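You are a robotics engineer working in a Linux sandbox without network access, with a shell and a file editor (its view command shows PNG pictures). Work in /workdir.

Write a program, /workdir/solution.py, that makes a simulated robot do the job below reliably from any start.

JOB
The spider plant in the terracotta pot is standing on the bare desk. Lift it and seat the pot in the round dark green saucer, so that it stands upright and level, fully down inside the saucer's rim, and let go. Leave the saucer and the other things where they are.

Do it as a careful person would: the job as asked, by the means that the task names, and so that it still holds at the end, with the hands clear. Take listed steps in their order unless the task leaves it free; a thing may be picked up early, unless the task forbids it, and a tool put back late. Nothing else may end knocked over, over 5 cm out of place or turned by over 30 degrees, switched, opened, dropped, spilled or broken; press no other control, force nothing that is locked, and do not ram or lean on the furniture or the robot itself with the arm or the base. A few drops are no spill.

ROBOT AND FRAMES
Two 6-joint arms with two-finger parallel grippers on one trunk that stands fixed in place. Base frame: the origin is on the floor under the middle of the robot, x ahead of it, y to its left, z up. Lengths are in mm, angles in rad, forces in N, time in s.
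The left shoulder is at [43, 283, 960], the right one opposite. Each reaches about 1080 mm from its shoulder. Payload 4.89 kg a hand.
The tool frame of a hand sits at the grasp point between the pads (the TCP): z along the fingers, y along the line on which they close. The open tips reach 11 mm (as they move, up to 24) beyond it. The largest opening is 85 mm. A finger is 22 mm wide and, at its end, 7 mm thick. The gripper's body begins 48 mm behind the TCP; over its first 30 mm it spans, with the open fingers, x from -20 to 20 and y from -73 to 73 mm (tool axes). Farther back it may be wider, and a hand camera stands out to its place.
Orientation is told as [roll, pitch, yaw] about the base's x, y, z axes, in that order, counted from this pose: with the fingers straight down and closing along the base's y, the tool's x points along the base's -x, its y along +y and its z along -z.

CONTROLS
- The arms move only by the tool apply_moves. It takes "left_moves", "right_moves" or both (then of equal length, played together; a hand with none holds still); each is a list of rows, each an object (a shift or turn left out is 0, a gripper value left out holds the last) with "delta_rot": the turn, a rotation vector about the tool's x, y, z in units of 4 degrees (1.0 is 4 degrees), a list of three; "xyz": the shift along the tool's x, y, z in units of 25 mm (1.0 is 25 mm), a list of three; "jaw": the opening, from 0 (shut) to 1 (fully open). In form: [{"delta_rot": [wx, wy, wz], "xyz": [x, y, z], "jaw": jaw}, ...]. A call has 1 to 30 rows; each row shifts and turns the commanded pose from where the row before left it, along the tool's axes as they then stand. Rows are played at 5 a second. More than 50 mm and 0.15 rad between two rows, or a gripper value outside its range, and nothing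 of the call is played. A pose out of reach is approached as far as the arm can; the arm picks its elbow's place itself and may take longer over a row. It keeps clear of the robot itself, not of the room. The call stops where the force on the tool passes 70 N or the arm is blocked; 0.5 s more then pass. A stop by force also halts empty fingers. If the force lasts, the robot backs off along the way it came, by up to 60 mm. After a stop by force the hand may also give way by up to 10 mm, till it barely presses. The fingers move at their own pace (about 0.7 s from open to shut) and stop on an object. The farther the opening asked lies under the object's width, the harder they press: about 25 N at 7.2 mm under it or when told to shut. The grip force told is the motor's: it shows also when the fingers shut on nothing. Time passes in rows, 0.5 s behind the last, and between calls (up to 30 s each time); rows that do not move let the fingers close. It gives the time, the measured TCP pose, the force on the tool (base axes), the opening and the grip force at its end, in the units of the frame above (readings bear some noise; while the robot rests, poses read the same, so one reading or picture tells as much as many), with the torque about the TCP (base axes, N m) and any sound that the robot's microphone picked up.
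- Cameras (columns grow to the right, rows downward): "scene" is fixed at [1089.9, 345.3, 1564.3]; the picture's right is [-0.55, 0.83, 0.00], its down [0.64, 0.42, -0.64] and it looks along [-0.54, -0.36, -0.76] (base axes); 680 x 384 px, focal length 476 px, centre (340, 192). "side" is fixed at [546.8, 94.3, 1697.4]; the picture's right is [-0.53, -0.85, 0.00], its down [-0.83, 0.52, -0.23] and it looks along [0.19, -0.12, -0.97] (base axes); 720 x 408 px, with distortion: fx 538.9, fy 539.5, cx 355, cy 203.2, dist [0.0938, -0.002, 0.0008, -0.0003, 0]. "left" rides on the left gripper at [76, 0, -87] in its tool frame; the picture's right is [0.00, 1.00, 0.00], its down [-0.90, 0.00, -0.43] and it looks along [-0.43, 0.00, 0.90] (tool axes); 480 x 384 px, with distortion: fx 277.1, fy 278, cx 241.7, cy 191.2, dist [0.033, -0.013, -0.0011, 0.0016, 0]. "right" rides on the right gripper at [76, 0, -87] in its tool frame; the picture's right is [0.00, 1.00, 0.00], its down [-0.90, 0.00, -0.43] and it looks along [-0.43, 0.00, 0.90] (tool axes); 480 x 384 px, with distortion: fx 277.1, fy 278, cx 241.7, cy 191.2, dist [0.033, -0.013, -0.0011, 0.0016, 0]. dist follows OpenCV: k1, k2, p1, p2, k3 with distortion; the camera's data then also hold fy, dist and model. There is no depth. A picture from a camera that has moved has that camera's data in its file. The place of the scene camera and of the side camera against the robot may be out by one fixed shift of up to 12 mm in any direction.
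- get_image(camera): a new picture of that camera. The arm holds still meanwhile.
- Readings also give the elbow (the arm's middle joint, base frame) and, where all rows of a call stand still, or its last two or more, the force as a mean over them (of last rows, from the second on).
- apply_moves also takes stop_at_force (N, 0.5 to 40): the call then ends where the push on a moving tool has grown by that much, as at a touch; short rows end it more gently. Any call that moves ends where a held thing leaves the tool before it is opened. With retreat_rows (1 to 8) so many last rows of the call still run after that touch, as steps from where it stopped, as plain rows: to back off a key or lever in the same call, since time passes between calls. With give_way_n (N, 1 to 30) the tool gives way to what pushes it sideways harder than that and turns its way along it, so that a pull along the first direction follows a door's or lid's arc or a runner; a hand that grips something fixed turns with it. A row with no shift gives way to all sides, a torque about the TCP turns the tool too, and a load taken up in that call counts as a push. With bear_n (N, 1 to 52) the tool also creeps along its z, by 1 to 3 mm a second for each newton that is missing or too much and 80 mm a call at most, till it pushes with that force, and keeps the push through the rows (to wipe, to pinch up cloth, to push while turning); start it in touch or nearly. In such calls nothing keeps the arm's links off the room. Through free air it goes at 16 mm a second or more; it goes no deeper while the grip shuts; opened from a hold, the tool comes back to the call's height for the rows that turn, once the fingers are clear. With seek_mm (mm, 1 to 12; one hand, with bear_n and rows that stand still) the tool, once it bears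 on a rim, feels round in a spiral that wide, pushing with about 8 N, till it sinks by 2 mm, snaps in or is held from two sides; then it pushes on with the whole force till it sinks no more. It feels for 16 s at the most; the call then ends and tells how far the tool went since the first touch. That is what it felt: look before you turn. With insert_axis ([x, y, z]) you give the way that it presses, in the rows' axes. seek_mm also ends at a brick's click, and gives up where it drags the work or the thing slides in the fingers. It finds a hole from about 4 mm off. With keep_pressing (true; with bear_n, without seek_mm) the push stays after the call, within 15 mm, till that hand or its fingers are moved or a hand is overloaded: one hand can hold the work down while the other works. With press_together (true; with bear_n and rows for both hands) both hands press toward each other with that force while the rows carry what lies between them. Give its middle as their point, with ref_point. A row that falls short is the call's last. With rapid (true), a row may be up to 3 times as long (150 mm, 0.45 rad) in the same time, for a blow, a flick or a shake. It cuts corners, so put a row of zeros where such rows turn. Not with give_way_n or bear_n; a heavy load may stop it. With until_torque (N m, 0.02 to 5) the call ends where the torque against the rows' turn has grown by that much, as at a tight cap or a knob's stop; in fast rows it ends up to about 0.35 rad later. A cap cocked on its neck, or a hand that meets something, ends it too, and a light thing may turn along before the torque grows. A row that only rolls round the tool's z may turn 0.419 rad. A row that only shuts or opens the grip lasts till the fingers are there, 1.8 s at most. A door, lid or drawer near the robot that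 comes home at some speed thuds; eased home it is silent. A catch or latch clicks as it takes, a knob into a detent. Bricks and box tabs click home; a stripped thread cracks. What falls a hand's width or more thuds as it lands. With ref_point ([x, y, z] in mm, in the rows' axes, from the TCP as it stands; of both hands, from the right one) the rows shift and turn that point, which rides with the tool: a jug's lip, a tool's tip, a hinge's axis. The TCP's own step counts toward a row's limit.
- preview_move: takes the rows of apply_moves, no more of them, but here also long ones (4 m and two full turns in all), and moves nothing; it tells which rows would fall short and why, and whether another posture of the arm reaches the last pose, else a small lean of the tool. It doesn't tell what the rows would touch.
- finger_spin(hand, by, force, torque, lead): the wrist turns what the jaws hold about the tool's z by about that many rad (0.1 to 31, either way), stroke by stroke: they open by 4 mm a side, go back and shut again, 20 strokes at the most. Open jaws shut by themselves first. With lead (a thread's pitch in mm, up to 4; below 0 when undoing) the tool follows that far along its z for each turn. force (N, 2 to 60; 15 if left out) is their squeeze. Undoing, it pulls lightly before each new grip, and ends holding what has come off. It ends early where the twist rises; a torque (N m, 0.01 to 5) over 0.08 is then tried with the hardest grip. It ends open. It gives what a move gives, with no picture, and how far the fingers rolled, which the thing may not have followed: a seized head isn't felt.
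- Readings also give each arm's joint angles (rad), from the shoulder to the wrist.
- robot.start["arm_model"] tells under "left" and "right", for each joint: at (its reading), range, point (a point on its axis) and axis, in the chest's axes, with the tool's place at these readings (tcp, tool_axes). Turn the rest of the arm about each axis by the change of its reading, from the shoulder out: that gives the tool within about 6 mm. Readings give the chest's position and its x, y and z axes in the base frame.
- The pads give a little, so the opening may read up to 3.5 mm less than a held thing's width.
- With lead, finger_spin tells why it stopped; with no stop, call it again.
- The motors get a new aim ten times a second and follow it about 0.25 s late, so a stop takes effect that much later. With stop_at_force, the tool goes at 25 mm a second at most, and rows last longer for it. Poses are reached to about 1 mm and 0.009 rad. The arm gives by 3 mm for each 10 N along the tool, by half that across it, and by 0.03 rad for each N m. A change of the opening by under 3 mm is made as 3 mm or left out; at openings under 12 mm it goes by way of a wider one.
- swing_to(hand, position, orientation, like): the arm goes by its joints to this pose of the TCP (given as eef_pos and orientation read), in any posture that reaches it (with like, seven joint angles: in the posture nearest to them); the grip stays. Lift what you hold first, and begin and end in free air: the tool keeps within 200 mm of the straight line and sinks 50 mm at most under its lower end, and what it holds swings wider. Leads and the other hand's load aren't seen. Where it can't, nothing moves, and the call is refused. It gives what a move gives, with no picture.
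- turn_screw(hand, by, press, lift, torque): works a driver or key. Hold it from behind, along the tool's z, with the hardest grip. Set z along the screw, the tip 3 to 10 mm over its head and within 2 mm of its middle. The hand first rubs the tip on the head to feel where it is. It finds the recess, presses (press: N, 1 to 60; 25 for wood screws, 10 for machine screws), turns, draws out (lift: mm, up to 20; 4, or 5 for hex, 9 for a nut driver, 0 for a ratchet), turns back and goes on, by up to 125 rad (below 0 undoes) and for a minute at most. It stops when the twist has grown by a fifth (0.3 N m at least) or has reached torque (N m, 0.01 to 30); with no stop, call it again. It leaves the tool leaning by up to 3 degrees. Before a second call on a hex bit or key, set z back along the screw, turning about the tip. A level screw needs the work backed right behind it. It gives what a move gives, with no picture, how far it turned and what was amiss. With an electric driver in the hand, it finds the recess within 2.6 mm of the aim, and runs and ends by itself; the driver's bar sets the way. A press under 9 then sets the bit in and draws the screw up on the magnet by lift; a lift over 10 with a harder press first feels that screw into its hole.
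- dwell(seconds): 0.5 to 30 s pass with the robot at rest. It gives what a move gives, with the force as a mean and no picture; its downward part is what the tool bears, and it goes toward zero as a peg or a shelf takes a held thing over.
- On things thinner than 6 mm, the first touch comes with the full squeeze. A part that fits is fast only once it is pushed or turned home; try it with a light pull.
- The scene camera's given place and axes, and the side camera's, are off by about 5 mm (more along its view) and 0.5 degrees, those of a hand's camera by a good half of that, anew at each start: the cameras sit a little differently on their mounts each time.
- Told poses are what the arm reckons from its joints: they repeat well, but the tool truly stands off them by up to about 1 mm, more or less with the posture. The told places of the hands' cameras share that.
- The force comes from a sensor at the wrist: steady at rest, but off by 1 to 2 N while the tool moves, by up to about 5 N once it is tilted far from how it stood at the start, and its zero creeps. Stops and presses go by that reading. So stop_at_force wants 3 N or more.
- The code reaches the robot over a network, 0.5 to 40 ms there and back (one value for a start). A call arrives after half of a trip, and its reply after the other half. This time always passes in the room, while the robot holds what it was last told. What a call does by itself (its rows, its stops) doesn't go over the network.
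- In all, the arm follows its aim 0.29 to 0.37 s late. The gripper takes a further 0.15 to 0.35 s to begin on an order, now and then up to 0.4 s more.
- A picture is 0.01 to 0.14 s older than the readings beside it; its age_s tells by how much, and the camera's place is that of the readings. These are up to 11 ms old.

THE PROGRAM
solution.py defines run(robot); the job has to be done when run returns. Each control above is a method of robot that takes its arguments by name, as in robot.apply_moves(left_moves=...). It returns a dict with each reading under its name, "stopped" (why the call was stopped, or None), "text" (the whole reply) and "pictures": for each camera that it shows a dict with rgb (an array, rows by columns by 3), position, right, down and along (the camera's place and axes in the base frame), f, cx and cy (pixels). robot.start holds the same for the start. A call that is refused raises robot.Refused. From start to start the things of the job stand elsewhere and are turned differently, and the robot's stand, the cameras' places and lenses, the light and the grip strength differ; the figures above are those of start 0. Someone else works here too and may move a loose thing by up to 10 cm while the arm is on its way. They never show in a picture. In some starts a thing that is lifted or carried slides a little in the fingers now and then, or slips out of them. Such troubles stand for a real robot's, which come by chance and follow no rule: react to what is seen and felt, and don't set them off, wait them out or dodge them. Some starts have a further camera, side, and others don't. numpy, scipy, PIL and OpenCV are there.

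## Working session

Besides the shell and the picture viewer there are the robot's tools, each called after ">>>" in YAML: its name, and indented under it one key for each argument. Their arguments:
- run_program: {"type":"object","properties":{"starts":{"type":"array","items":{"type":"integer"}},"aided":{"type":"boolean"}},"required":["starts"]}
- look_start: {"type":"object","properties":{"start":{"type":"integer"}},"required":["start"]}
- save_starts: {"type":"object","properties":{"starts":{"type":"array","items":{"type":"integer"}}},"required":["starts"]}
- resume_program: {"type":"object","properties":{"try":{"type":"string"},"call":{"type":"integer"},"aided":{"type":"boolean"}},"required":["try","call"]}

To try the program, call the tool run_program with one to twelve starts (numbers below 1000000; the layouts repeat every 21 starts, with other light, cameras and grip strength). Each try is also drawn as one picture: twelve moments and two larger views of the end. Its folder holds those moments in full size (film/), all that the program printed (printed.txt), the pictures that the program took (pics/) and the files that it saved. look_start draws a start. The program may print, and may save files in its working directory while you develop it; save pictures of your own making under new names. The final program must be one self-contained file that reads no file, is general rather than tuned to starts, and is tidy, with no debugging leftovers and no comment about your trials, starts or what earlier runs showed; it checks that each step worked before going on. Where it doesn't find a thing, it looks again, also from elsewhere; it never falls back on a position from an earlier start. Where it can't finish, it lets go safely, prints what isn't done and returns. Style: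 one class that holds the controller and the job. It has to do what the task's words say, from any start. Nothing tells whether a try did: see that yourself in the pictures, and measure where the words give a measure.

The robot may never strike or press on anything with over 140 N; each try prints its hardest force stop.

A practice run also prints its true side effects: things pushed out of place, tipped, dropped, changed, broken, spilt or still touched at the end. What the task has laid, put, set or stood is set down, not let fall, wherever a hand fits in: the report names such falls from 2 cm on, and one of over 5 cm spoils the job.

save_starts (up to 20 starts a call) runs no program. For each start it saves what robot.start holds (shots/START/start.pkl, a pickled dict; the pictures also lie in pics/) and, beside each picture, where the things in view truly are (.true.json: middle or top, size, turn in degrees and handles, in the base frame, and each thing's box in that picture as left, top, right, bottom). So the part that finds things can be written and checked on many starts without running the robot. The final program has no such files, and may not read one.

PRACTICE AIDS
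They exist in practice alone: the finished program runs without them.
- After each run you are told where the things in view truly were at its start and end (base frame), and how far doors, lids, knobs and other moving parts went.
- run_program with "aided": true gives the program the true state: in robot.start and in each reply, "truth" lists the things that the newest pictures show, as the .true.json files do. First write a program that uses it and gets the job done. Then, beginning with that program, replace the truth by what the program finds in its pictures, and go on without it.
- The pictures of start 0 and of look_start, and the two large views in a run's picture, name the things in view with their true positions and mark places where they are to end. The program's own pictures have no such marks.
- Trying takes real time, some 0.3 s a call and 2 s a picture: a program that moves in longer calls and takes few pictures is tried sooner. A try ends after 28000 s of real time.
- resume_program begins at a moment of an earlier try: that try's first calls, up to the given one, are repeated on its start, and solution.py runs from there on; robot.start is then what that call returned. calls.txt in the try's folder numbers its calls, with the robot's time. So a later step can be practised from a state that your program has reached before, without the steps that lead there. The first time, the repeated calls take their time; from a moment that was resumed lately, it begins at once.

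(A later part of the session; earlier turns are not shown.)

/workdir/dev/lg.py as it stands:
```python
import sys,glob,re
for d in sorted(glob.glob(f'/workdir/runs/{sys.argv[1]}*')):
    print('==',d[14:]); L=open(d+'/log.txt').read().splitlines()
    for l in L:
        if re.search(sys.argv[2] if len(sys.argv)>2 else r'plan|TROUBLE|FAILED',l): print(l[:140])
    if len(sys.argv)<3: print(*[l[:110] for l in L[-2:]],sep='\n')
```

>>> run_program:
  starts: [10506,10509,10510,10503,10502,10519,10518]
  aided: true

```text
start 10506: the program ran to its end; ended at 125 s after 127 calls; force stops 0; side effects: none; picture: runs/016_start10506/film.png
truly, at the start (base frame, mm): spider plant middle [803.0, 163.0, 846.0], turned -74.0 degrees; saucer top [778.0, -392.0, 754.0], turned -100.0 degrees; plant saucer middle [778.0, -392.0, 760.0], turned -100.0 degrees; spider plant leaf one middle [566.0, 245.0, 942.0], turned to 0.1 degrees (shut -50.0, open 12.0); spider plant leaf two middle [578.0, 225.0, 883.0], turned to 0.3 degrees (shut -50.0, open 12.0); spider plant leaf five middle [600.0, 236.0, 878.0], turned to 0.2 degrees (shut -50.0, open 12.0)
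truly, at the end (base frame, mm): spider plant middle [778.0, -384.0, 850.0], turned -72.0 degrees; spider plant leaf twelve middle [766.0, -460.0, 991.0], turned to -0.1 degrees (shut -50.0, open 12.0); spider plant leaf thirteen middle [788.0, -446.0, 973.0], turned to -0.0 degrees (shut -50.0, open 12.0); spider plant leaf ten middle [788.0, -395.0, 1025.0], turned to -0.0 degrees (shut -50.0, open 12.0); spider plant leaf fifteen middle [711.0, -501.0, 934.0], turned to 0.0 degrees (shut -50.0, open 12.0); spider plant leaf eleven middle [813.0, -387.0, 1021.0], turned to -0.1 degrees (shut -50.0, open 12.0); spider plant leaf fourteen middle [800.0, -447.0, 951.0], turned to -0.0 degrees (shut -50.0, open 12.0); spider plant leaf seven middle [676.0, -320.0, 963.0], turned to -0.0 degrees (shut -50.0, open 12.0); spider plant leaf nine middle [693.0, -385.0, 989.0], turned to 0.0 degrees (shut -50.0, open 12.0); spider plant leaf twenty-one middle [794.0, -348.0, 943.0], turned to -0.1 degrees (shut -50.0, open 12.0); spider plant leaf eight middle [686.0, -374.0, 976.0], turned to 0.1 degrees (shut -50.0, open 12.0); spider plant leaf nineteen middle [786.0, -375.0, 954.0], turned to -0.0 degrees (shut -50.0, open 12.0); spider plant leaf eighteen middle [664.0, -495.0, 896.0], turned to -0.0 degrees (shut -50.0, open 12.0); thin dead leaf middle [687.0, -445.0, 875.0], turned -72.0 degrees; spider plant leaf twenty middle [806.0, -383.0, 942.0], turned to -0.1 degrees (shut -50.0, open 12.0); spider plant leaf sixteen middle [656.0, -471.0, 890.0], turned to -0.0 degrees (shut -50.0, open 12.0)
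truly, parts that move: spider plant leaf one turns from -50 (shut) to 12 (open) degrees: 0.1 at the start, 0.1 to 0.1 on the way, 0.1 at the end; spider plant leaf two turns from -50 (shut) to 12 (open) degrees: 0.3 at the start, 0.3 to 0.3 on the way, 0.3 at the end; spider plant leaf five turns from -50 (shut) to 12 (open) degrees: 0.2 at the start, 0.2 to 0.2 on the way, 0.2 at the end; spider plant leaf nine turns from -50 (shut) to 12 (open) degrees: 0.2 at the start, 0 to 0.2 on the way, 0 at the end; spider plant leaf ten turns from -50 (shut) to 12 (open) degrees: 0.1 at the start, -0 to 0.1 on the way, -0 at the end; spider plant leaf eight turns from -50 (shut) to 12 (open) degrees: 0.4 at the start, 0.1 to 0.4 on the way, 0.1 at the end; spider plant leaf eleven turns from -50 (shut) to 12 (open) degrees: 0.1 at the start, -0.1 to 0.1 on the way, -0.1 at the end; spider plant leaf seven turns from -50 (shut) to 12 (open) degrees: 0.3 at the start, 0 to 0.3 on the way, -0 at the end
The pot sits in the saucer.

start 10509: the program ran to its end; ended at 108 s after 111 calls; force stops 0; side effects: none; picture: runs/016_start10509/film.png
truly, at the start (base frame, mm): spider plant middle [799.0, 100.0, 846.0], turned -72.0 degrees; saucer top [809.0, -282.0, 754.0], turned 157.0 degrees; spider plant leaf one middle [559.0, 174.0, 942.0], turned to 0.1 degrees (shut -50.0, open 12.0); spider plant leaf two middle [572.0, 155.0, 883.0], turned to 0.3 degrees (shut -50.0, open 12.0); spider plant leaf five middle [593.0, 167.0, 878.0], turned to 0.2 degrees (shut -50.0, open 12.0); spider plant leaf six middle [610.0, 153.0, 881.0], turned to 0.2 degrees (shut -50.0, open 12.0); spider plant leaf four middle [604.0, 158.0, 876.0], turned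 to 0.3 degrees (shut -50.0, open 12.0); spider plant leaf three middle [618.0, 121.0, 887.0], turned to 0.3 degrees (shut -50.0, open 12.0); spider plant leaf seven middle [696.0, 163.0, 958.0], turned to 0.3 degrees (shut -50.0, open 12.0); long dead leaf middle [671.0, 122.0, 853.0], turned -72.0 degrees; spider plant leaf eight middle [707.0, 109.0, 971.0], turned to 0.4 degrees (shut -50.0, open 12.0); spider plant leaf nine middle [714.0, 98.0, 985.0], turned to 0.2 degrees (shut -50.0, open 12.0); withered leaf end middle [658.0, 96.0, 868.0], turned to -0.0 degrees (shut -60.0, open 60.0); thin dead leaf middle [708.0, 39.0, 871.0], turned -72.0 degrees; spider plant leaf sixteen middle [677.0, 12.0, 886.0], turned to 0.3 degrees (shut -50.0, open 12.0); spider plant leaf seventeen middle [666.0, 0.0, 881.0], turned to 0.3 degrees (shut -50.0, open 12.0)
truly, at the end (base frame, mm): spider plant middle [808.0, -278.0, 850.0], turned -79.0 degrees; saucer top [809.0, -283.0, 754.0], turned 157.0 degrees; spider plant leaf twelve middle [786.0, -352.0, 991.0], turned to -0.0 degrees (shut -50.0, open 12.0); spider plant leaf thirteen middle [809.0, -340.0, 973.0], turned to -0.0 degrees (shut -50.0, open 12.0); spider plant leaf ten middle [815.0, -290.0, 1025.0], turned to -0.0 degrees (shut -50.0, open 12.0); spider plant leaf seven middle [713.0, -201.0, 963.0], turned to -0.0 degrees (shut -50.0, open 12.0); spider plant leaf eleven middle [842.0, -285.0, 1021.0], turned to -0.0 degrees (shut -50.0, open 12.0); spider plant leaf fourteen middle [821.0, -344.0, 951.0], turned to -0.0 degrees (shut -50.0, open 12.0); spider plant leaf fifteen middle [726.0, -386.0, 934.0], turned to 0.1 degrees (shut -50.0, open 12.0); spider plant leaf nine middle [723.0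, -268.0, 989.0], turned to 0.0 degrees (shut -50.0, open 12.0); spider plant leaf eight middle [717.0, -257.0, 976.0], turned to 0.1 degrees (shut -50.0, open 12.0); spider plant leaf twenty-one middle [828.0, -244.0, 943.0], turned to -0.1 degrees (shut -50.0, open 12.0); spider plant leaf nineteen middle [816.0, -270.0, 954.0], turned to -0.0 degrees (shut -50.0, open 12.0); spider plant leaf twenty middle [834.0, -281.0, 942.0], turned to -0.1 degrees (shut -50.0, open 12.0); spider plant leaf eighteen middle [680.0, -373.0, 895.0], turned to 0.0 degrees (shut -50.0, open 12.0); thin dead leaf middle [709.0, -326.0, 875.0], turned -79.0 degrees
truly, parts that move: spider plant leaf one turns from -50 (shut) to 12 (open) degrees: 0.1 at the start, 0.1 to 0.1 on the way, 0.1 at the end; spider plant leaf two turns from -50 (shut) to 12 (open) degrees: 0.3 at the start, 0.3 to 0.3 on the way, 0.3 at the end; spider plant leaf five turns from -50 (shut) to 12 (open) degrees: 0.2 at the start, 0.2 to 0.2 on the way, 0.2 at the end; spider plant leaf six turns from -50 (shut) to 12 (open) degrees: 0.2 at the start, 0.2 to 0.2 on the way, 0.2 at the end; spider plant leaf four turns from -50 (shut) to 12 (open) degrees: 0.3 at the start, 0.3 to 0.3 on the way, 0.3 at the end; spider plant leaf three turns from -50 (shut) to 12 (open) degrees: 0.3 at the start, 0.3 to 0.3 on the way, 0.3 at the end; spider plant leaf seven turns from -50 (shut) to 12 (open) degrees: 0.3 at the start, 0 to 0.3 on the way, -0 at the end; spider plant leaf eight turns from -50 (shut) to 12 (open) degrees: 0.4 at the start, 0.1 to 0.4 on the way, 0.1 at the end
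The pot sits in the saucer.

start 10510: the program ran to its end; ended at 148 s after 140 calls; force stops 0; side effects: none; picture: runs/016_start10510/film.png
truly, at the start (base frame, mm): spider plant middle [735.0, 280.0, 846.0], turned -69.0 degrees; saucer top [749.0, -255.0, 754.0], turned -87.0 degrees; spider plant leaf one middle [492.0, 342.0, 942.0], turned to 0.1 degrees (shut -50.0, open 12.0); spider plant leaf nine middle [650.0, 274.0, 985.0], turned to 0.2 degrees (shut -50.0, open 12.0); spider plant leaf eight middle [642.0, 285.0, 971.0], turned to 0.4 degrees (shut -50.0, open 12.0); spider plant leaf seven middle [629.0, 338.0, 958.0], turned to 0.3 degrees (shut -50.0, open 12.0); spider plant leaf three middle [553.0, 292.0, 887.0], turned to 0.3 degrees (shut -50.0, open 12.0); spider plant leaf two middle [506.0, 324.0, 883.0], turned to 0.3 degrees (shut -50.0, open 12.0); long dead leaf middle [606.0, 296.0, 853.0], turned -69.0 degrees; spider plant leaf six middle [544.0, 324.0, 881.0], turned to 0.2 degrees (shut -50.0, open 12.0); spider plant leaf five middle [526.0, 337.0, 878.0], turned to 0.2 degrees (shut -50.0, open 12.0); spider plant leaf four middle [538.0, 329.0, 876.0], turned to 0.3 degrees (shut -50.0, open 12.0); withered leaf end middle [595.0, 269.0, 868.0], turned to -0.0 degrees (shut -60.0, open 60.0); thin dead leaf middle [647.0, 214.0, 871.0], turned -69.0 degrees; spider plant leaf sixteen middle [618.0, 187.0, 886.0], turned to 0.3 degrees (shut -50.0, open 12.0); spider plant leaf seventeen middle [607.0, 174.0, 881.0], turned to 0.3 degrees (shut -50.0, open 12.0)
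truly, at the end (base frame, mm): spider plant middle [748.0, -253.0, 850.0], turned -68.0 degrees; spider plant leaf twelve middle [742.0, -330.0, 991.0], turned to -0.1 degrees (shut -50.0, open 12.0); spider plant leaf thirteen middle [763.0, -314.0, 973.0], turned to -0.0 degrees (shut -50.0, open 12.0); spider plant leaf ten middle [759.0, -264.0, 1025.0], turned to -0.0 degrees (shut -50.0, open 12.0); spider plant leaf eleven middle [783.0, -253.0, 1021.0], turned to -0.1 degrees (shut -50.0, open 12.0); spider plant leaf fourteen middle [775.0, -315.0, 951.0], turned to -0.0 degrees (shut -50.0, open 12.0); spider plant leaf seven middle [641.0, -198.0, 963.0], turned to -0.0 degrees (shut -50.0, open 12.0); spider plant leaf fifteen middle [690.0, -376.0, 934.0], turned to 0.0 degrees (shut -50.0, open 12.0); spider plant leaf nine middle [664.0, -261.0, 989.0], turned to 0.0 degrees (shut -50.0, open 12.0); spider plant leaf eight middle [656.0, -251.0, 976.0], turned to 0.1 degrees (shut -50.0, open 12.0); spider plant leaf twenty-one middle [761.0, -216.0, 943.0], turned to -0.1 degrees (shut -50.0, open 12.0); spider plant leaf nineteen middle [755.0, -244.0, 954.0], turned to -0.0 degrees (shut -50.0, open 12.0); spider plant leaf twenty middle [775.0, -251.0, 942.0], turned to -0.1 degrees (shut -50.0, open 12.0); spider plant leaf eighteen middle [643.0, -373.0, 896.0], turned to -0.0 degrees (shut -50.0, open 12.0); thin dead leaf middle [662.0, -321.0, 875.0], turned -68.0 degrees; spider plant leaf sixteen middle [633.0, -350.0, 890.0], turned to -0.0 degrees (shut -50.0, open 12.0)
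truly, parts that move: spider plant leaf one turns from -50 (shut) to 12 (open) degrees: 0.1 at the start, 0.1 to 0.1 on the way, 0.1 at the end; spider plant leaf nine turns from -50 (shut) to 12 (open) degrees: 0.2 at the start, 0 to 0.2 on the way, 0 at the end; spider plant leaf eight turns from -50 (shut) to 12 (open) degrees: 0.4 at the start, 0.1 to 0.4 on the way, 0.1 at the end; spider plant leaf seven turns from -50 (shut) to 12 (open) degrees: 0.3 at the start, 0 to 0.3 on the way, -0 at the end; spider plant leaf three turns from -50 (shut) to 12 (open) degrees: 0.3 at the start, 0.3 to 0.3 on the way, 0.3 at the end; spider plant leaf two turns from -50 (shut) to 12 (open) degrees: 0.3 at the start, 0.3 to 0.3 on the way, 0.3 at the end; spider plant leaf six turns from -50 (shut) to 12 (open) degrees: 0.2 at the start, 0.2 to 0.2 on the way, 0.2 at the end; spider plant leaf five turns from -50 (shut) to 12 (open) degrees: 0.2 at the start, 0.2 to 0.2 on the way, 0.2 at the end
Attempt 1: the pot has moved.
The pot sits in the saucer.

start 10503: the program ran to its end; ended at 168 s after 124 calls; force stops 0; side effects: none; picture: runs/016_start10503/film.png
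truly, at the start (base frame, mm): spider plant middle [845.0, 272.0, 846.0], turned -98.0 degrees; saucer top [818.0, -55.0, 754.0], turned 18.0 degrees; spider plant leaf nine middle [768.0, 308.0, 985.0], turned to 0.2 degrees (shut -50.0, open 12.0); spider plant leaf one middle [661.0, 443.0, 942.0], turned to 0.1 degrees (shut -50.0, open 12.0); spider plant leaf eight middle [766.0, 321.0, 971.0], turned to 0.4 degrees (shut -50.0, open 12.0); spider plant leaf seven middle [779.0, 374.0, 958.0], turned to 0.3 degrees (shut -50.0, open 12.0); spider plant leaf three middle [691.0, 370.0, 887.0], turned to 0.3 degrees (shut -50.0, open 12.0); long dead leaf middle [739.0, 348.0, 853.0], turned -98.0 degrees; spider plant leaf two middle [665.0, 420.0, 883.0], turned to 0.3 degrees (shut -50.0, open 12.0); thin dead leaf middle [737.0, 257.0, 871.0], turned -98.0 degrees; spider plant leaf six middle [698.0, 402.0, 881.0], turned to 0.2 degrees (shut -50.0, open 12.0); spider plant leaf sixteen middle [697.0, 246.0, 886.0], turned to 0.3 degrees (shut -50.0, open 12.0); spider plant leaf seventeen middle [682.0, 240.0, 881.0], turned to 0.3 degrees (shut -50.0, open 12.0); spider plant leaf four middle [695.0, 409.0, 876.0], turned to 0.3 degrees (shut -50.0, open 12.0); spider plant leaf five middle [688.0, 422.0, 878.0], turned to 0.2 degrees (shut -50.0, open 12.0); spider plant leaf fifteen middle [733.0, 195.0, 930.0], turned to 0.3 degrees (shut -50.0, open 12.0)
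truly, at the end (base frame, mm): spider plant middle [819.0, -55.0, 850.0], turned -96.0 degrees; saucer top [818.0, -55.0, 754.0], turned 19.0 degrees; spider plant leaf twelve middle [776.0, -119.0, 991.0], turned to -0.1 degrees (shut -50.0, open 12.0); spider plant leaf seven middle [751.0, 45.0, 963.0], turned to -0.0 degrees (shut -50.0, open 12.0); spider plant leaf ten middle [822.0, -70.0, 1025.0], turned to -0.0 degrees (shut -50.0, open 12.0); spider plant leaf thirteen middle [802.0, -115.0, 973.0], turned to -0.0 degrees (shut -50.0, open 12.0); spider plant leaf eleven middle [849.0, -72.0, 1021.0], turned to -0.1 degrees (shut -50.0, open 12.0); spider plant leaf fourteen middle [812.0, -122.0, 951.0], turned to -0.0 degrees (shut -50.0, open 12.0); spider plant leaf nine middle [741.0, -21.0, 989.0], turned to 0.0 degrees (shut -50.0, open 12.0); spider plant leaf eight middle [738.0, -8.0, 976.0], turned to 0.1 degrees (shut -50.0, open 12.0); spider plant leaf fifteen middle [709.0, -134.0, 934.0], turned to 0.0 degrees (shut -50.0, open 12.0); spider plant leaf twenty-one middle [848.0, -29.0, 943.0], turned to -0.1 degrees (shut -50.0, open 12.0); spider plant leaf nineteen middle [829.0, -50.0, 954.0], turned to -0.0 degrees (shut -50.0, open 12.0); spider plant leaf twenty middle [843.0, -66.0, 942.0], turned to -0.1 degrees (shut -50.0, open 12.0); spider plant leaf one middle [631.0, 112.0, 947.0], turned to -0.1 degrees (shut -50.0, open 12.0); long dead leaf middle [711.0, 19.0, 858.0], turned -96.0 degrees
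truly, parts that move: spider plant leaf nine turns from -50 (shut) to 12 (open) degrees: 0.2 at the start, 0 to 0.2 on the way, 0 at the end; spider plant leaf one turns from -50 (shut) to 12 (open) degrees: 0.1 at the start, -0.1 to 0.1 on the way, -0.1 at the end; spider plant leaf eight turns from -50 (shut) to 12 (open) degrees: 0.4 at the start, 0.1 to 0.4 on the way, 0.1 at the end; spider plant leaf seven turns from -50 (shut) to 12 (open) degrees: 0.3 at the start, 0 to 0.3 on the way, -0 at the end; spider plant leaf three turns from -50 (shut) to 12 (open) degrees: 0.3 at the start, 0 to 0.3 on the way, 0 at the end; spider plant leaf two turns from -50 (shut) to 12 (open) degrees: 0.3 at the start, 0.3 to 0.3 on the way, 0.3 at the end; spider plant leaf six turns from -50 (shut) to 12 (open) degrees: 0.2 at the start, -0.1 to 0.2 on the way, -0 at the end; spider plant leaf sixteen turns from -50 (shut) to 12 (open) degrees: 0.3 at the start, 0.2 to 0.3 on the way, 0.2 at the end
Attempt 1: a hand met something.
The pot sits in the saucer.

start 10502: the program ran to its end; ended at 288 s after 246 calls; force stops 0; side effects: none; picture: runs/016_start10502/film.png
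truly, at the start (base frame, mm): spider plant middle [809.0, 209.0, 846.0], turned -79.0 degrees; saucer top [824.0, -78.0, 754.0], turned -17.0 degrees; spider plant leaf one middle [581.0, 313.0, 942.0], turned to 0.1 degrees (shut -50.0, open 12.0); spider plant leaf nine middle [724.0, 218.0, 985.0], turned to 0.2 degrees (shut -50.0, open 12.0); spider plant leaf eight middle [719.0, 230.0, 971.0], turned to 0.4 degrees (shut -50.0, open 12.0); spider plant leaf seven middle [715.0, 285.0, 958.0], turned to 0.3 degrees (shut -50.0, open 12.0); spider plant leaf three middle [632.0, 253.0, 887.0], turned to 0.3 degrees (shut -50.0, open 12.0); spider plant leaf two middle [591.0, 292.0, 883.0], turned to 0.3 degrees (shut -50.0, open 12.0); long dead leaf middle [685.0, 247.0, 853.0], turned -79.0 degrees; spider plant leaf six middle [629.0, 286.0, 881.0], turned to 0.2 degrees (shut -50.0, open 12.0); spider plant leaf five middle [614.0, 301.0, 878.0], turned to 0.2 degrees (shut -50.0, open 12.0); spider plant leaf four middle [624.0, 292.0, 876.0], turned to 0.3 degrees (shut -50.0, open 12.0); thin dead leaf middle [711.0, 160.0, 871.0], turned -79.0 degrees; withered leaf end middle [669.0, 223.0, 868.0], turned to -0.0 degrees (shut -60.0, open 60.0); spider plant leaf sixteen middle [677.0, 138.0, 886.0], turned to 0.3 degrees (shut -50.0, open 12.0); spider plant leaf ten middle [817.0, 196.0, 1021.0], turned to 0.1 degrees (shut -50.0, open 12.0)
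truly, at the end (base frame, mm): spider plant middle [831.0, -50.0, 850.0], turned -86.0 degrees; saucer top [832.0, -53.0, 754.0], turned -10.0 degrees; spider plant leaf twelve middle [800.0, -120.0, 991.0], turned to -0.1 degrees (shut -50.0, open 12.0); spider plant leaf thirteen middle [825.0, -112.0, 973.0], turned to -0.0 degrees (shut -50.0, open 12.0); spider plant leaf ten middle [837.0, -63.0, 1025.0], turned to -0.0 degrees (shut -50.0, open 12.0); spider plant leaf eleven middle [864.0, -61.0, 1021.0], turned to -0.1 degrees (shut -50.0, open 12.0); spider plant leaf fourteen middle [836.0, -117.0, 951.0], turned to -0.0 degrees (shut -50.0, open 12.0); spider plant leaf seven middle [747.0, 38.0, 963.0], turned to -0.0 degrees (shut -50.0, open 12.0); spider plant leaf fifteen middle [736.0, -147.0, 934.0], turned to 0.0 degrees (shut -50.0, open 12.0); spider plant leaf nine middle [748.0, -30.0, 989.0], turned to 0.0 degrees (shut -50.0, open 12.0); spider plant leaf eight middle [744.0, -18.0, 976.0], turned to 0.1 degrees (shut -50.0, open 12.0); spider plant leaf twenty-one middle [855.0, -18.0, 943.0], turned to -0.1 degrees (shut -50.0, open 12.0); spider plant leaf nineteen middle [840.0, -43.0, 954.0], turned to -0.0 degrees (shut -50.0, open 12.0); spider plant leaf twenty middle [857.0, -56.0, 942.0], turned to -0.1 degrees (shut -50.0, open 12.0); spider plant leaf eighteen middle [693.0, -129.0, 895.0], turned to -0.0 degrees (shut -50.0, open 12.0); thin dead leaf middle [728.0, -86.0, 875.0], turned -86.0 degrees
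truly, parts that move: spider plant leaf one turns from -50 (shut) to 12 (open) degrees: 0.1 at the start, -0.2 to 0.1 on the way, -0.2 at the end; spider plant leaf nine turns from -50 (shut) to 12 (open) degrees: 0.2 at the start, 0 to 0.2 on the way, 0 at the end; spider plant leaf eight turns from -50 (shut) to 12 (open) degrees: 0.4 at the start, 0.1 to 0.4 on the way, 0.1 at the end; spider plant leaf seven turns from -50 (shut) to 12 (open) degrees: 0.3 at the start, 0 to 0.3 on the way, -0 at the end; spider plant leaf three turns from -50 (shut) to 12 (open) degrees: 0.3 at the start, -0 to 0.3 on the way, -0 at the end; spider plant leaf two turns from -50 (shut) to 12 (open) degrees: 0.3 at the start, 0 to 0.3 on the way, -0 at the end; spider plant leaf six turns from -50 (shut) to 12 (open) degrees: 0.2 at the start, -0.1 to 0.2 on the way, -0.1 at the end; spider plant leaf five turns from -50 (shut) to 12 (open) degrees: 0.2 at the start, -0.1 to 0.2 on the way, -0.1 at the end
Attempt 1: the pot has slipped.
Attempt 2: the pot has to be stood upright first.
The pot sits in the saucer.

start 10519: the program ran to its end; ended at 203 s after 183 calls; force stops 0; side effects: none; picture: runs/016_start10519/film.png
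truly, at the start (base frame, mm): spider plant middle [739.0, 206.0, 846.0], turned -10.0 degrees; saucer top [737.0, -359.0, 754.0], turned -70.0 degrees; spider plant leaf seven middle [635.0, 145.0, 958.0], turned to 0.3 degrees (shut -50.0, open 12.0); spider plant leaf one middle [562.0, 29.0, 942.0], turned to 0.1 degrees (shut -50.0, open 12.0); spider plant leaf eight middle [688.0, 129.0, 971.0], turned to 0.4 degrees (shut -50.0, open 12.0); spider plant leaf nine middle [701.0, 130.0, 985.0], turned to 0.3 degrees (shut -50.0, open 12.0); spider plant leaf six middle [604.0, 64.0, 881.0], turned to 0.2 degrees (shut -50.0, open 12.0); spider plant leaf five middle [584.0, 56.0, 878.0], turned to 0.2 degrees (shut -50.0, open 12.0); long dead leaf middle [660.0, 103.0, 853.0], turned -10.0 degrees; spider plant leaf four middle [597.0, 62.0, 876.0], turned to 0.3 degrees (shut -50.0, open 12.0); spider plant leaf three middle [636.0, 55.0, 890.0], turned to -1.2 degrees (shut -50.0, open 12.0); spider plant leaf two middle [585.0, 32.0, 883.0], turned to 0.3 degrees (shut -50.0, open 12.0); spider plant leaf ten middle [754.0, 209.0, 1021.0], turned to 0.2 degrees (shut -50.0, open 12.0); spider plant leaf twenty-one middle [715.0, 237.0, 938.0], turned to 0.2 degrees (shut -50.0, open 12.0); spider plant leaf nineteen middle [735.0, 217.0, 949.0], turned to 0.2 degrees (shut -50.0, open 12.0); spider plant leaf eleven middle [758.0, 236.0, 1016.0], turned to 0.2 degrees (shut -50.0, open 12.0)
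truly, at the end (base frame, mm): spider plant middle [740.0, -367.0, 850.0], turned -18.0 degrees; spider plant leaf nine middle [692.0, -437.0, 989.0], turned to -0.0 degrees (shut -50.0, open 12.0); spider plant leaf eleven middle [763.0, -341.0, 1021.0], turned to -0.1 degrees (shut -50.0, open 12.0); spider plant leaf eight middle [679.0, -437.0, 976.0], turned to 0.1 degrees (shut -50.0, open 12.0); spider plant leaf ten middle [755.0, -366.0, 1025.0], turned to -0.0 degrees (shut -50.0, open 12.0); spider plant leaf seven middle [629.0, -414.0, 963.0], turned to -0.0 degrees (shut -50.0, open 12.0); spider plant leaf one middle [540.0, -519.0, 947.0], turned to -0.1 degrees (shut -50.0, open 12.0); spider plant leaf twelve middle [795.0, -422.0, 991.0], turned to -0.1 degrees (shut -50.0, open 12.0); spider plant leaf fifteen middle [797.0, -491.0, 934.0], turned to 0.0 degrees (shut -50.0, open 12.0); thin dead leaf middle [737.0, -477.0, 875.0], turned -18.0 degrees; long dead leaf middle [647.0, -458.0, 858.0], turned -18.0 degrees; spider plant leaf twenty-one middle [720.0, -334.0, 943.0], turned to -0.1 degrees (shut -50.0, open 12.0); spider plant leaf three middle [617.0, -502.0, 892.0], turned to 0.0 degrees (shut -50.0, open 12.0); spider plant leaf twenty middle [756.0, -345.0, 942.0], turned to -0.1 degrees (shut -50.0, open 12.0); spider plant leaf nineteen middle [737.0, -356.0, 954.0], turned to -0.0 degrees (shut -50.0, open 12.0); spider plant leaf sixteen middle [740.0, -517.0, 890.0], turned to -0.0 degrees (shut -50.0, open 12.0)
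truly, parts that move: spider plant leaf seven turns from -50 (shut) to 12 (open) degrees: 0.3 at the start, 0 to 0.3 on the way, -0 at the end; spider plant leaf one turns from -50 (shut) to 12 (open) degrees: 0.1 at the start, -0.1 to 0.1 on the way, -0.1 at the end; spider plant leaf eight turns from -50 (shut) to 12 (open) degrees: 0.4 at the start, 0.1 to 0.4 on the way, 0.1 at the end; spider plant leaf nine turns from -50 (shut) to 12 (open) degrees: 0.3 at the start, -0.5 to 0.3 on the way, -0 at the end; spider plant leaf six turns from -50 (shut) to 12 (open) degrees: 0.2 at the start, -0.1 to 0.2 on the way, -0.1 at the end; spider plant leaf five turns from -50 (shut) to 12 (open) degrees: 0.2 at the start, -0.1 to 0.2 on the way, -0.1 at the end; spider plant leaf four turns from -50 (shut) to 12 (open) degrees: 0.3 at the start, 0 to 0.3 on the way, -0 at the end; spider plant leaf three turns from -50 (shut) to 12 (open) degrees: -1.2 at the start, -4.3 to -0 on the way, 0 at the end
Attempt 1: the pot has slipped.
The pot sits in the saucer.

start 10518: the program ran to its end; ended at 208 s after 185 calls; force stops 0; side effects: none; picture: runs/016_start10518/film.png
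truly, at the start (base frame, mm): spider plant middle [809.0, 362.0, 846.0], turned -2.0 degrees; saucer top [804.0, -36.0, 754.0], turned 84.0 degrees; spider plant leaf seven middle [714.0, 287.0, 958.0], turned to 0.3 degrees (shut -50.0, open 12.0); spider plant leaf twenty-one middle [781.0, 389.0, 938.0], turned to 0.2 degrees (shut -50.0, open 12.0); spider plant leaf eleven middle [824.0, 394.0, 1016.0], turned to 0.2 degrees (shut -50.0, open 12.0); spider plant leaf nineteen middle [803.0, 372.0, 949.0], turned to 0.2 degrees (shut -50.0, open 12.0); spider plant leaf ten middle [824.0, 367.0, 1021.0], turned to 0.2 degrees (shut -50.0, open 12.0); spider plant leaf eight middle [768.0, 278.0, 971.0], turned to 0.4 degrees (shut -50.0, open 12.0); spider plant leaf nine middle [781.0, 282.0, 985.0], turned to 0.3 degrees (shut -50.0, open 12.0); spider plant leaf twenty middle [818.0, 388.0, 938.0], turned to 0.2 degrees (shut -50.0, open 12.0); long dead leaf middle [743.0, 250.0, 853.0], turned -2.0 degrees; spider plant leaf one middle [656.0, 163.0, 942.0], turned to 0.1 degrees (shut -50.0, open 12.0); spider plant leaf six middle [693.0, 204.0, 881.0], turned to 0.2 degrees (shut -50.0, open 12.0); spider plant leaf thirteen middle [870.0, 350.0, 969.0], turned to 0.2 degrees (shut -50.0, open 12.0); spider plant leaf four middle [686.0, 200.0, 876.0], turned to 0.3 degrees (shut -50.0, open 12.0); spider plant leaf five middle [674.0, 193.0, 878.0], turned to 0.2 degrees (shut -50.0, open 12.0)
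truly, at the end (base frame, mm): spider plant middle [806.0, -32.0, 850.0], turned -1.0 degrees; spider plant leaf nine middle [779.0, -113.0, 989.0], turned to 0.0 degrees (shut -50.0, open 12.0); spider plant leaf eleven middle [820.0, 0.0, 1021.0], turned to -0.1 degrees (shut -50.0, open 12.0); spider plant leaf eight middle [767.0, -117.0, 976.0], turned to 0.1 degrees (shut -50.0, open 12.0); spider plant leaf ten middle [820.0, -27.0, 1025.0], turned to -0.0 degrees (shut -50.0, open 12.0); spider plant leaf twelve middle [874.0, -69.0, 991.0], turned to -0.1 degrees (shut -50.0, open 12.0); spider plant leaf seven middle [712.0, -109.0, 963.0], turned to -0.0 degrees (shut -50.0, open 12.0); spider plant leaf one middle [657.0, -235.0, 947.0], turned to -0.1 degrees (shut -50.0, open 12.0); spider plant leaf fifteen middle [895.0, -135.0, 934.0], turned to 0.0 degrees (shut -50.0, open 12.0); thin dead leaf middle [834.0, -138.0, 875.0], turned -1.0 degrees; spider plant leaf twenty middle [814.0, -7.0, 942.0], turned to -0.1 degrees (shut -50.0, open 12.0); spider plant leaf twenty-one middle [777.0, -6.0, 943.0], turned to -0.1 degrees (shut -50.0, open 12.0); spider plant leaf sixteen middle [849.0, -176.0, 890.0], turned to -0.0 degrees (shut -50.0, open 12.0); spider plant leaf eighteen middle [874.0, -177.0, 895.0], turned to -0.0 degrees (shut -50.0, open 12.0); long dead leaf middle [743.0, -146.0, 858.0], turned -1.0 degrees; spider plant leaf nineteen middle [800.0, -23.0, 954.0], turned to -0.0 degrees (shut -50.0, open 12.0)
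truly, parts that move: spider plant leaf seven turns from -50 (shut) to 12 (open) degrees: 0.3 at the start, -0 to 0.3 on the way, -0 at the end; spider plant leaf twenty-one turns from -50 (shut) to 12 (open) degrees: 0.2 at the start, -0.1 to 0.2 on the way, -0.1 at the end; spider plant leaf eleven turns from -50 (shut) to 12 (open) degrees: 0.2 at the start, -0.1 to 0.2 on the way, -0.1 at the end; spider plant leaf nineteen turns from -50 (shut) to 12 (open) degrees: 0.2 at the start, 0 to 0.2 on the way, -0 at the end; spider plant leaf ten turns from -50 (shut) to 12 (open) degrees: 0.2 at the start, -0 to 0.2 on the way, -0 at the end; spider plant leaf eight turns from -50 (shut) to 12 (open) degrees: 0.4 at the start, 0.1 to 0.4 on the way, 0.1 at the end; spider plant leaf nine turns from -50 (shut) to 12 (open) degrees: 0.3 at the start, 0 to 0.3 on the way, 0 at the end; spider plant leaf twenty turns from -50 (shut) to 12 (open) degrees: 0.2 at the start, -0.1 to 0.2 on the way, -0.1 at the end
Attempt 1: the pot does not sit in the saucer.
The pot sits in the saucer.
```

```bash
cd /workdir; python3 dev/lg.py 016 'MODE|TROUBLE|FAILED|DROP|OFFSET|plan|locate saucer 2' | cut -c1-125; echo; grep -A14 OFFSET runs/016_start10518/log.txt | cut -c1-100 | tail -n 11; for d in runs/016*; do ls $d/pics | grep -c 000_side.png; done | tr '\n' ' '
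```

```text
== 016_start10502
20 MODE E
20 plan 0.5 sw0 | az92 [25, 0, 85, 0, 75] cl53 | az272 [25, 0, 85, 0, 75] cl25
67 locate saucer 2 [824.7 -75.4 750. ] 0.16 true [824.0, -78.0, 754.0] 
74 DROP
74 TROUBLE the pot has slipped
105 plan 0.5 sw0 | az100 [25, 0, 85, 0, 75] cl53 | az280 [25, 0, 85, 0, 75] cl25
151 TROUBLE the pot has to be stood upright first
208 plan 0.5 sw0 | az100 [25, 0, 85, 0, 75] cl53 | az280 [25, 0, 85, 0, 75] cl25
252 locate saucer 2 [833.8 -50.9 750. ] 0.29 true [832.0, -54.0, 754.0] 
259 locate saucer 2 [833.7 -53.3 750. ] 0.87 true [832.0, -54.0, 754.0] 
279 locate saucer 2 [834.2 -53.  750. ] 0.88 true [832.0, -53.0, 754.0] 
== 016_start10503
22 MODE D
22 plan 0.5 sw0 | az89 [25, 0, 85, 0, 75] cl45 | az268 [25, 0, 85, 0, 75] cl32
48 TRAVEL FAILED {'left': (array([857., 560., 916.]), array([851.6, 553.5, 931.5])), 'right': (array([851., 173., 916.]), arr
48 TROUBLE a hand met something
79 plan 0.5 sw0 | az89 [25, 0, 85, 0, 75] cl45 | az268 [25, 0, 85, 0, 75] cl32
131 locate saucer 2 [816.3 -50.3 750. ] 0.21 true [818.0, -55.0, 754.0] 
139 locate saucer 2 [817.8 -52.8 750. ] 0.88 true [818.0, -55.0, 754.0] 
159 locate saucer 2 [817.6 -53.3 750. ] 0.88 true [818.0, -55.0, 754.0] 
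== 016_start10506
23 MODE A
23 plan 0.7 sw0 | az93 [25, 0, 85, 0, 75] cl51 | az274 [25, 0, 85, 0, 75] cl23
82 locate saucer 2 [ 791.5 -408.9  750. ] 0.02 true [778.0, -392.0, 754.0] 
95 locate saucer 2 [ 778.8 -396.6  750. ] 0.85 true [778.0, -392.0, 754.0] 
115 locate saucer 2 [ 778.  -396.3  750. ] 0.79 true [777.0, -392.0, 754.0] 
== 016_start10509
22 MODE B
22 plan 0.5 sw0 | az99 [25, 0, 85, 0, 75] cl53 | az279 [25, 0, 85, 0, 75] cl25
76 locate saucer 2 [ 807.  -283.8  750. ] 0.29 true [809.0, -282.0, 754.0] 
82 locate saucer 2 [ 807.3 -280.8  750. ] 0.87 true [809.0, -282.0, 754.0] 
98 locate saucer 2 [ 806.5 -282.8  750. ] 0.86 true [809.0, -283.0, 754.0] 
== 016_start10510
20 MODE C
20 plan 0.5 sw0 | az102 [25, 0, 85, 0, 75] cl53 | az282 [25, 0, 85, 0, 75] cl25
33 TROUBLE the pot has moved
53 plan 0.5 sw0 | az102 [25, 0, 85, 0, 75] cl53 | az282 [25, 0, 85, 0, 75] cl25
110 locate saucer 2 [ 747.6 -252.4  750. ] 0.19 true [749.0, -255.0, 754.0] 
118 locate saucer 2 [ 747.8 -254.8  750. ] 0.82 true [749.0, -255.0, 754.0] 
138 locate saucer 2 [ 748.5 -254.1  750. ] 0.67 true [749.0, -255.0, 754.0] 
== 016_start10518
25 MODE G
25 plan 5.8 sw0 | az88 [35, 0, 85, 0, 75] cl41 | az268 [25, 0, 0, -90, 75] cl20
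80 locate saucer 2 [804.9 -34.6 750. ] 0.24 true [804.0, -36.0, 754.0] 
89 locate saucer 2 [804.6 -34.  750. ] 0.47 true [804.0, -36.0, 754.0] 
89 OFFSET
109 locate saucer 2 [809.5 -27.9 750. ] 0.32 true [806.0, -27.0, 754.0] 
109 TROUBLE the pot does not sit in the saucer
130 plan 5.8 sw0 | az90 [25, 0, 85, 0, 75] cl41 | az270 [25, 0, 0, -90, 75] cl20
176 locate saucer 2 [808.2 -25.2 750. ] 0.82 true [806.0, -27.0, 754.0] 
177 locate saucer 2 [807.6 -25.1 750. ] 0.79 true [806.0, -27.0, 754.0] 
198 locate saucer 2 [807.7 -24.2 750. ] 0.46 true [806.0, -27.0, 754.0] 
== 016_start10519
19 MODE F
19 plan 5.8 sw0 | az81 [25, 0, 85, 0, 75] cl41 | az261 [25, 0, 0, -90, 75] cl20
72 DROP
72 TROUBLE the pot has slipped
104 plan 7.4 sw15 | az66 [25, 15, 85, 0, 75] cl43 | az246 [25, 0, 0, -90, 75] cl20
161 locate saucer 2 [ 733.3 -358.   750. ] 0.24 true [737.0, -359.0, 754.0] 
172 locate saucer 2 [ 732.7 -359.1  750. ] 0.74 true [737.0, -359.0, 754.0] 
193 locate saucer 2 [ 730.5 -356.8  750. ] 0.53 true [737.0, -359.0, 754.0] 

93 bear [805.8  -9.3 778. ] t88 d [-0.2 -0.5 -0.1] push [42.4 42.3] load 26.0 net 1 T [0.3, 0.8] w [
94 bear [805.7  -9.  772.6] t88 d [ 0.4 -0.8 -0.3] push [42.3 41. ] load 25.7 net 1 T [0.3, 0.9] w [
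95 bear [805.7  -9.2 769.2] t88 d [-0.4 -0.5 -0.4] push [43.  41.6] load 26.0 net 1 T [0.5, 0.9] w [
96 bear [805.4  -9.3 766.2] t88 d [ 0.1 -0.6  0.8] push [41.7 42. ] load 25.6 net 0 T [0.4, 0.8] w [
96 bear [805.9  -9.1 762.8] t88 d [-0.4 -0.5  0.7] push [42.4 41.1] load 24.9 net 1 T [0.4, 0.9] w [
97 bear [805.3  -9.4 760.2] t88 d [ 0.3 -0.2 -0.7] push [42.2 41.5] load 25.0 net 1 T [0.4, 0.8] w [
98 bear [805.9  -9.1 757.5] t88 d [ 0.2 -0.8  0.6] push [41.4 41. ] load 24.6 net 1 T [0.4, 0.9] w [
99 bear [805.7  -9.1 755. ] t88 d [-0.4 -0.7 -0.3] push [42.9 42.6] load 21.7 net 1 T [0.5, 0.8] w [
100 bear [805.5  -9.1 754.8] t88 d [-0.5 -0.6 -0.3] push [42.8 42. ] load 13.0 net 2 T [0.5, 0.7] w 
101 bear [805.6  -9.1 754.7] t88 d [-0.4 -0.6 -0.3] push [41.1 41.9] load 6.2 net 2 T [0.4, 0.7] w [
102 bear [805.5  -9.  754.6] t88 d [-0.3 -0.7 -0.1] push [42.5 42.2] load 1.7 net 1 T [0.4, 0.6] w [
1 1 1 1 1 1 1 
```

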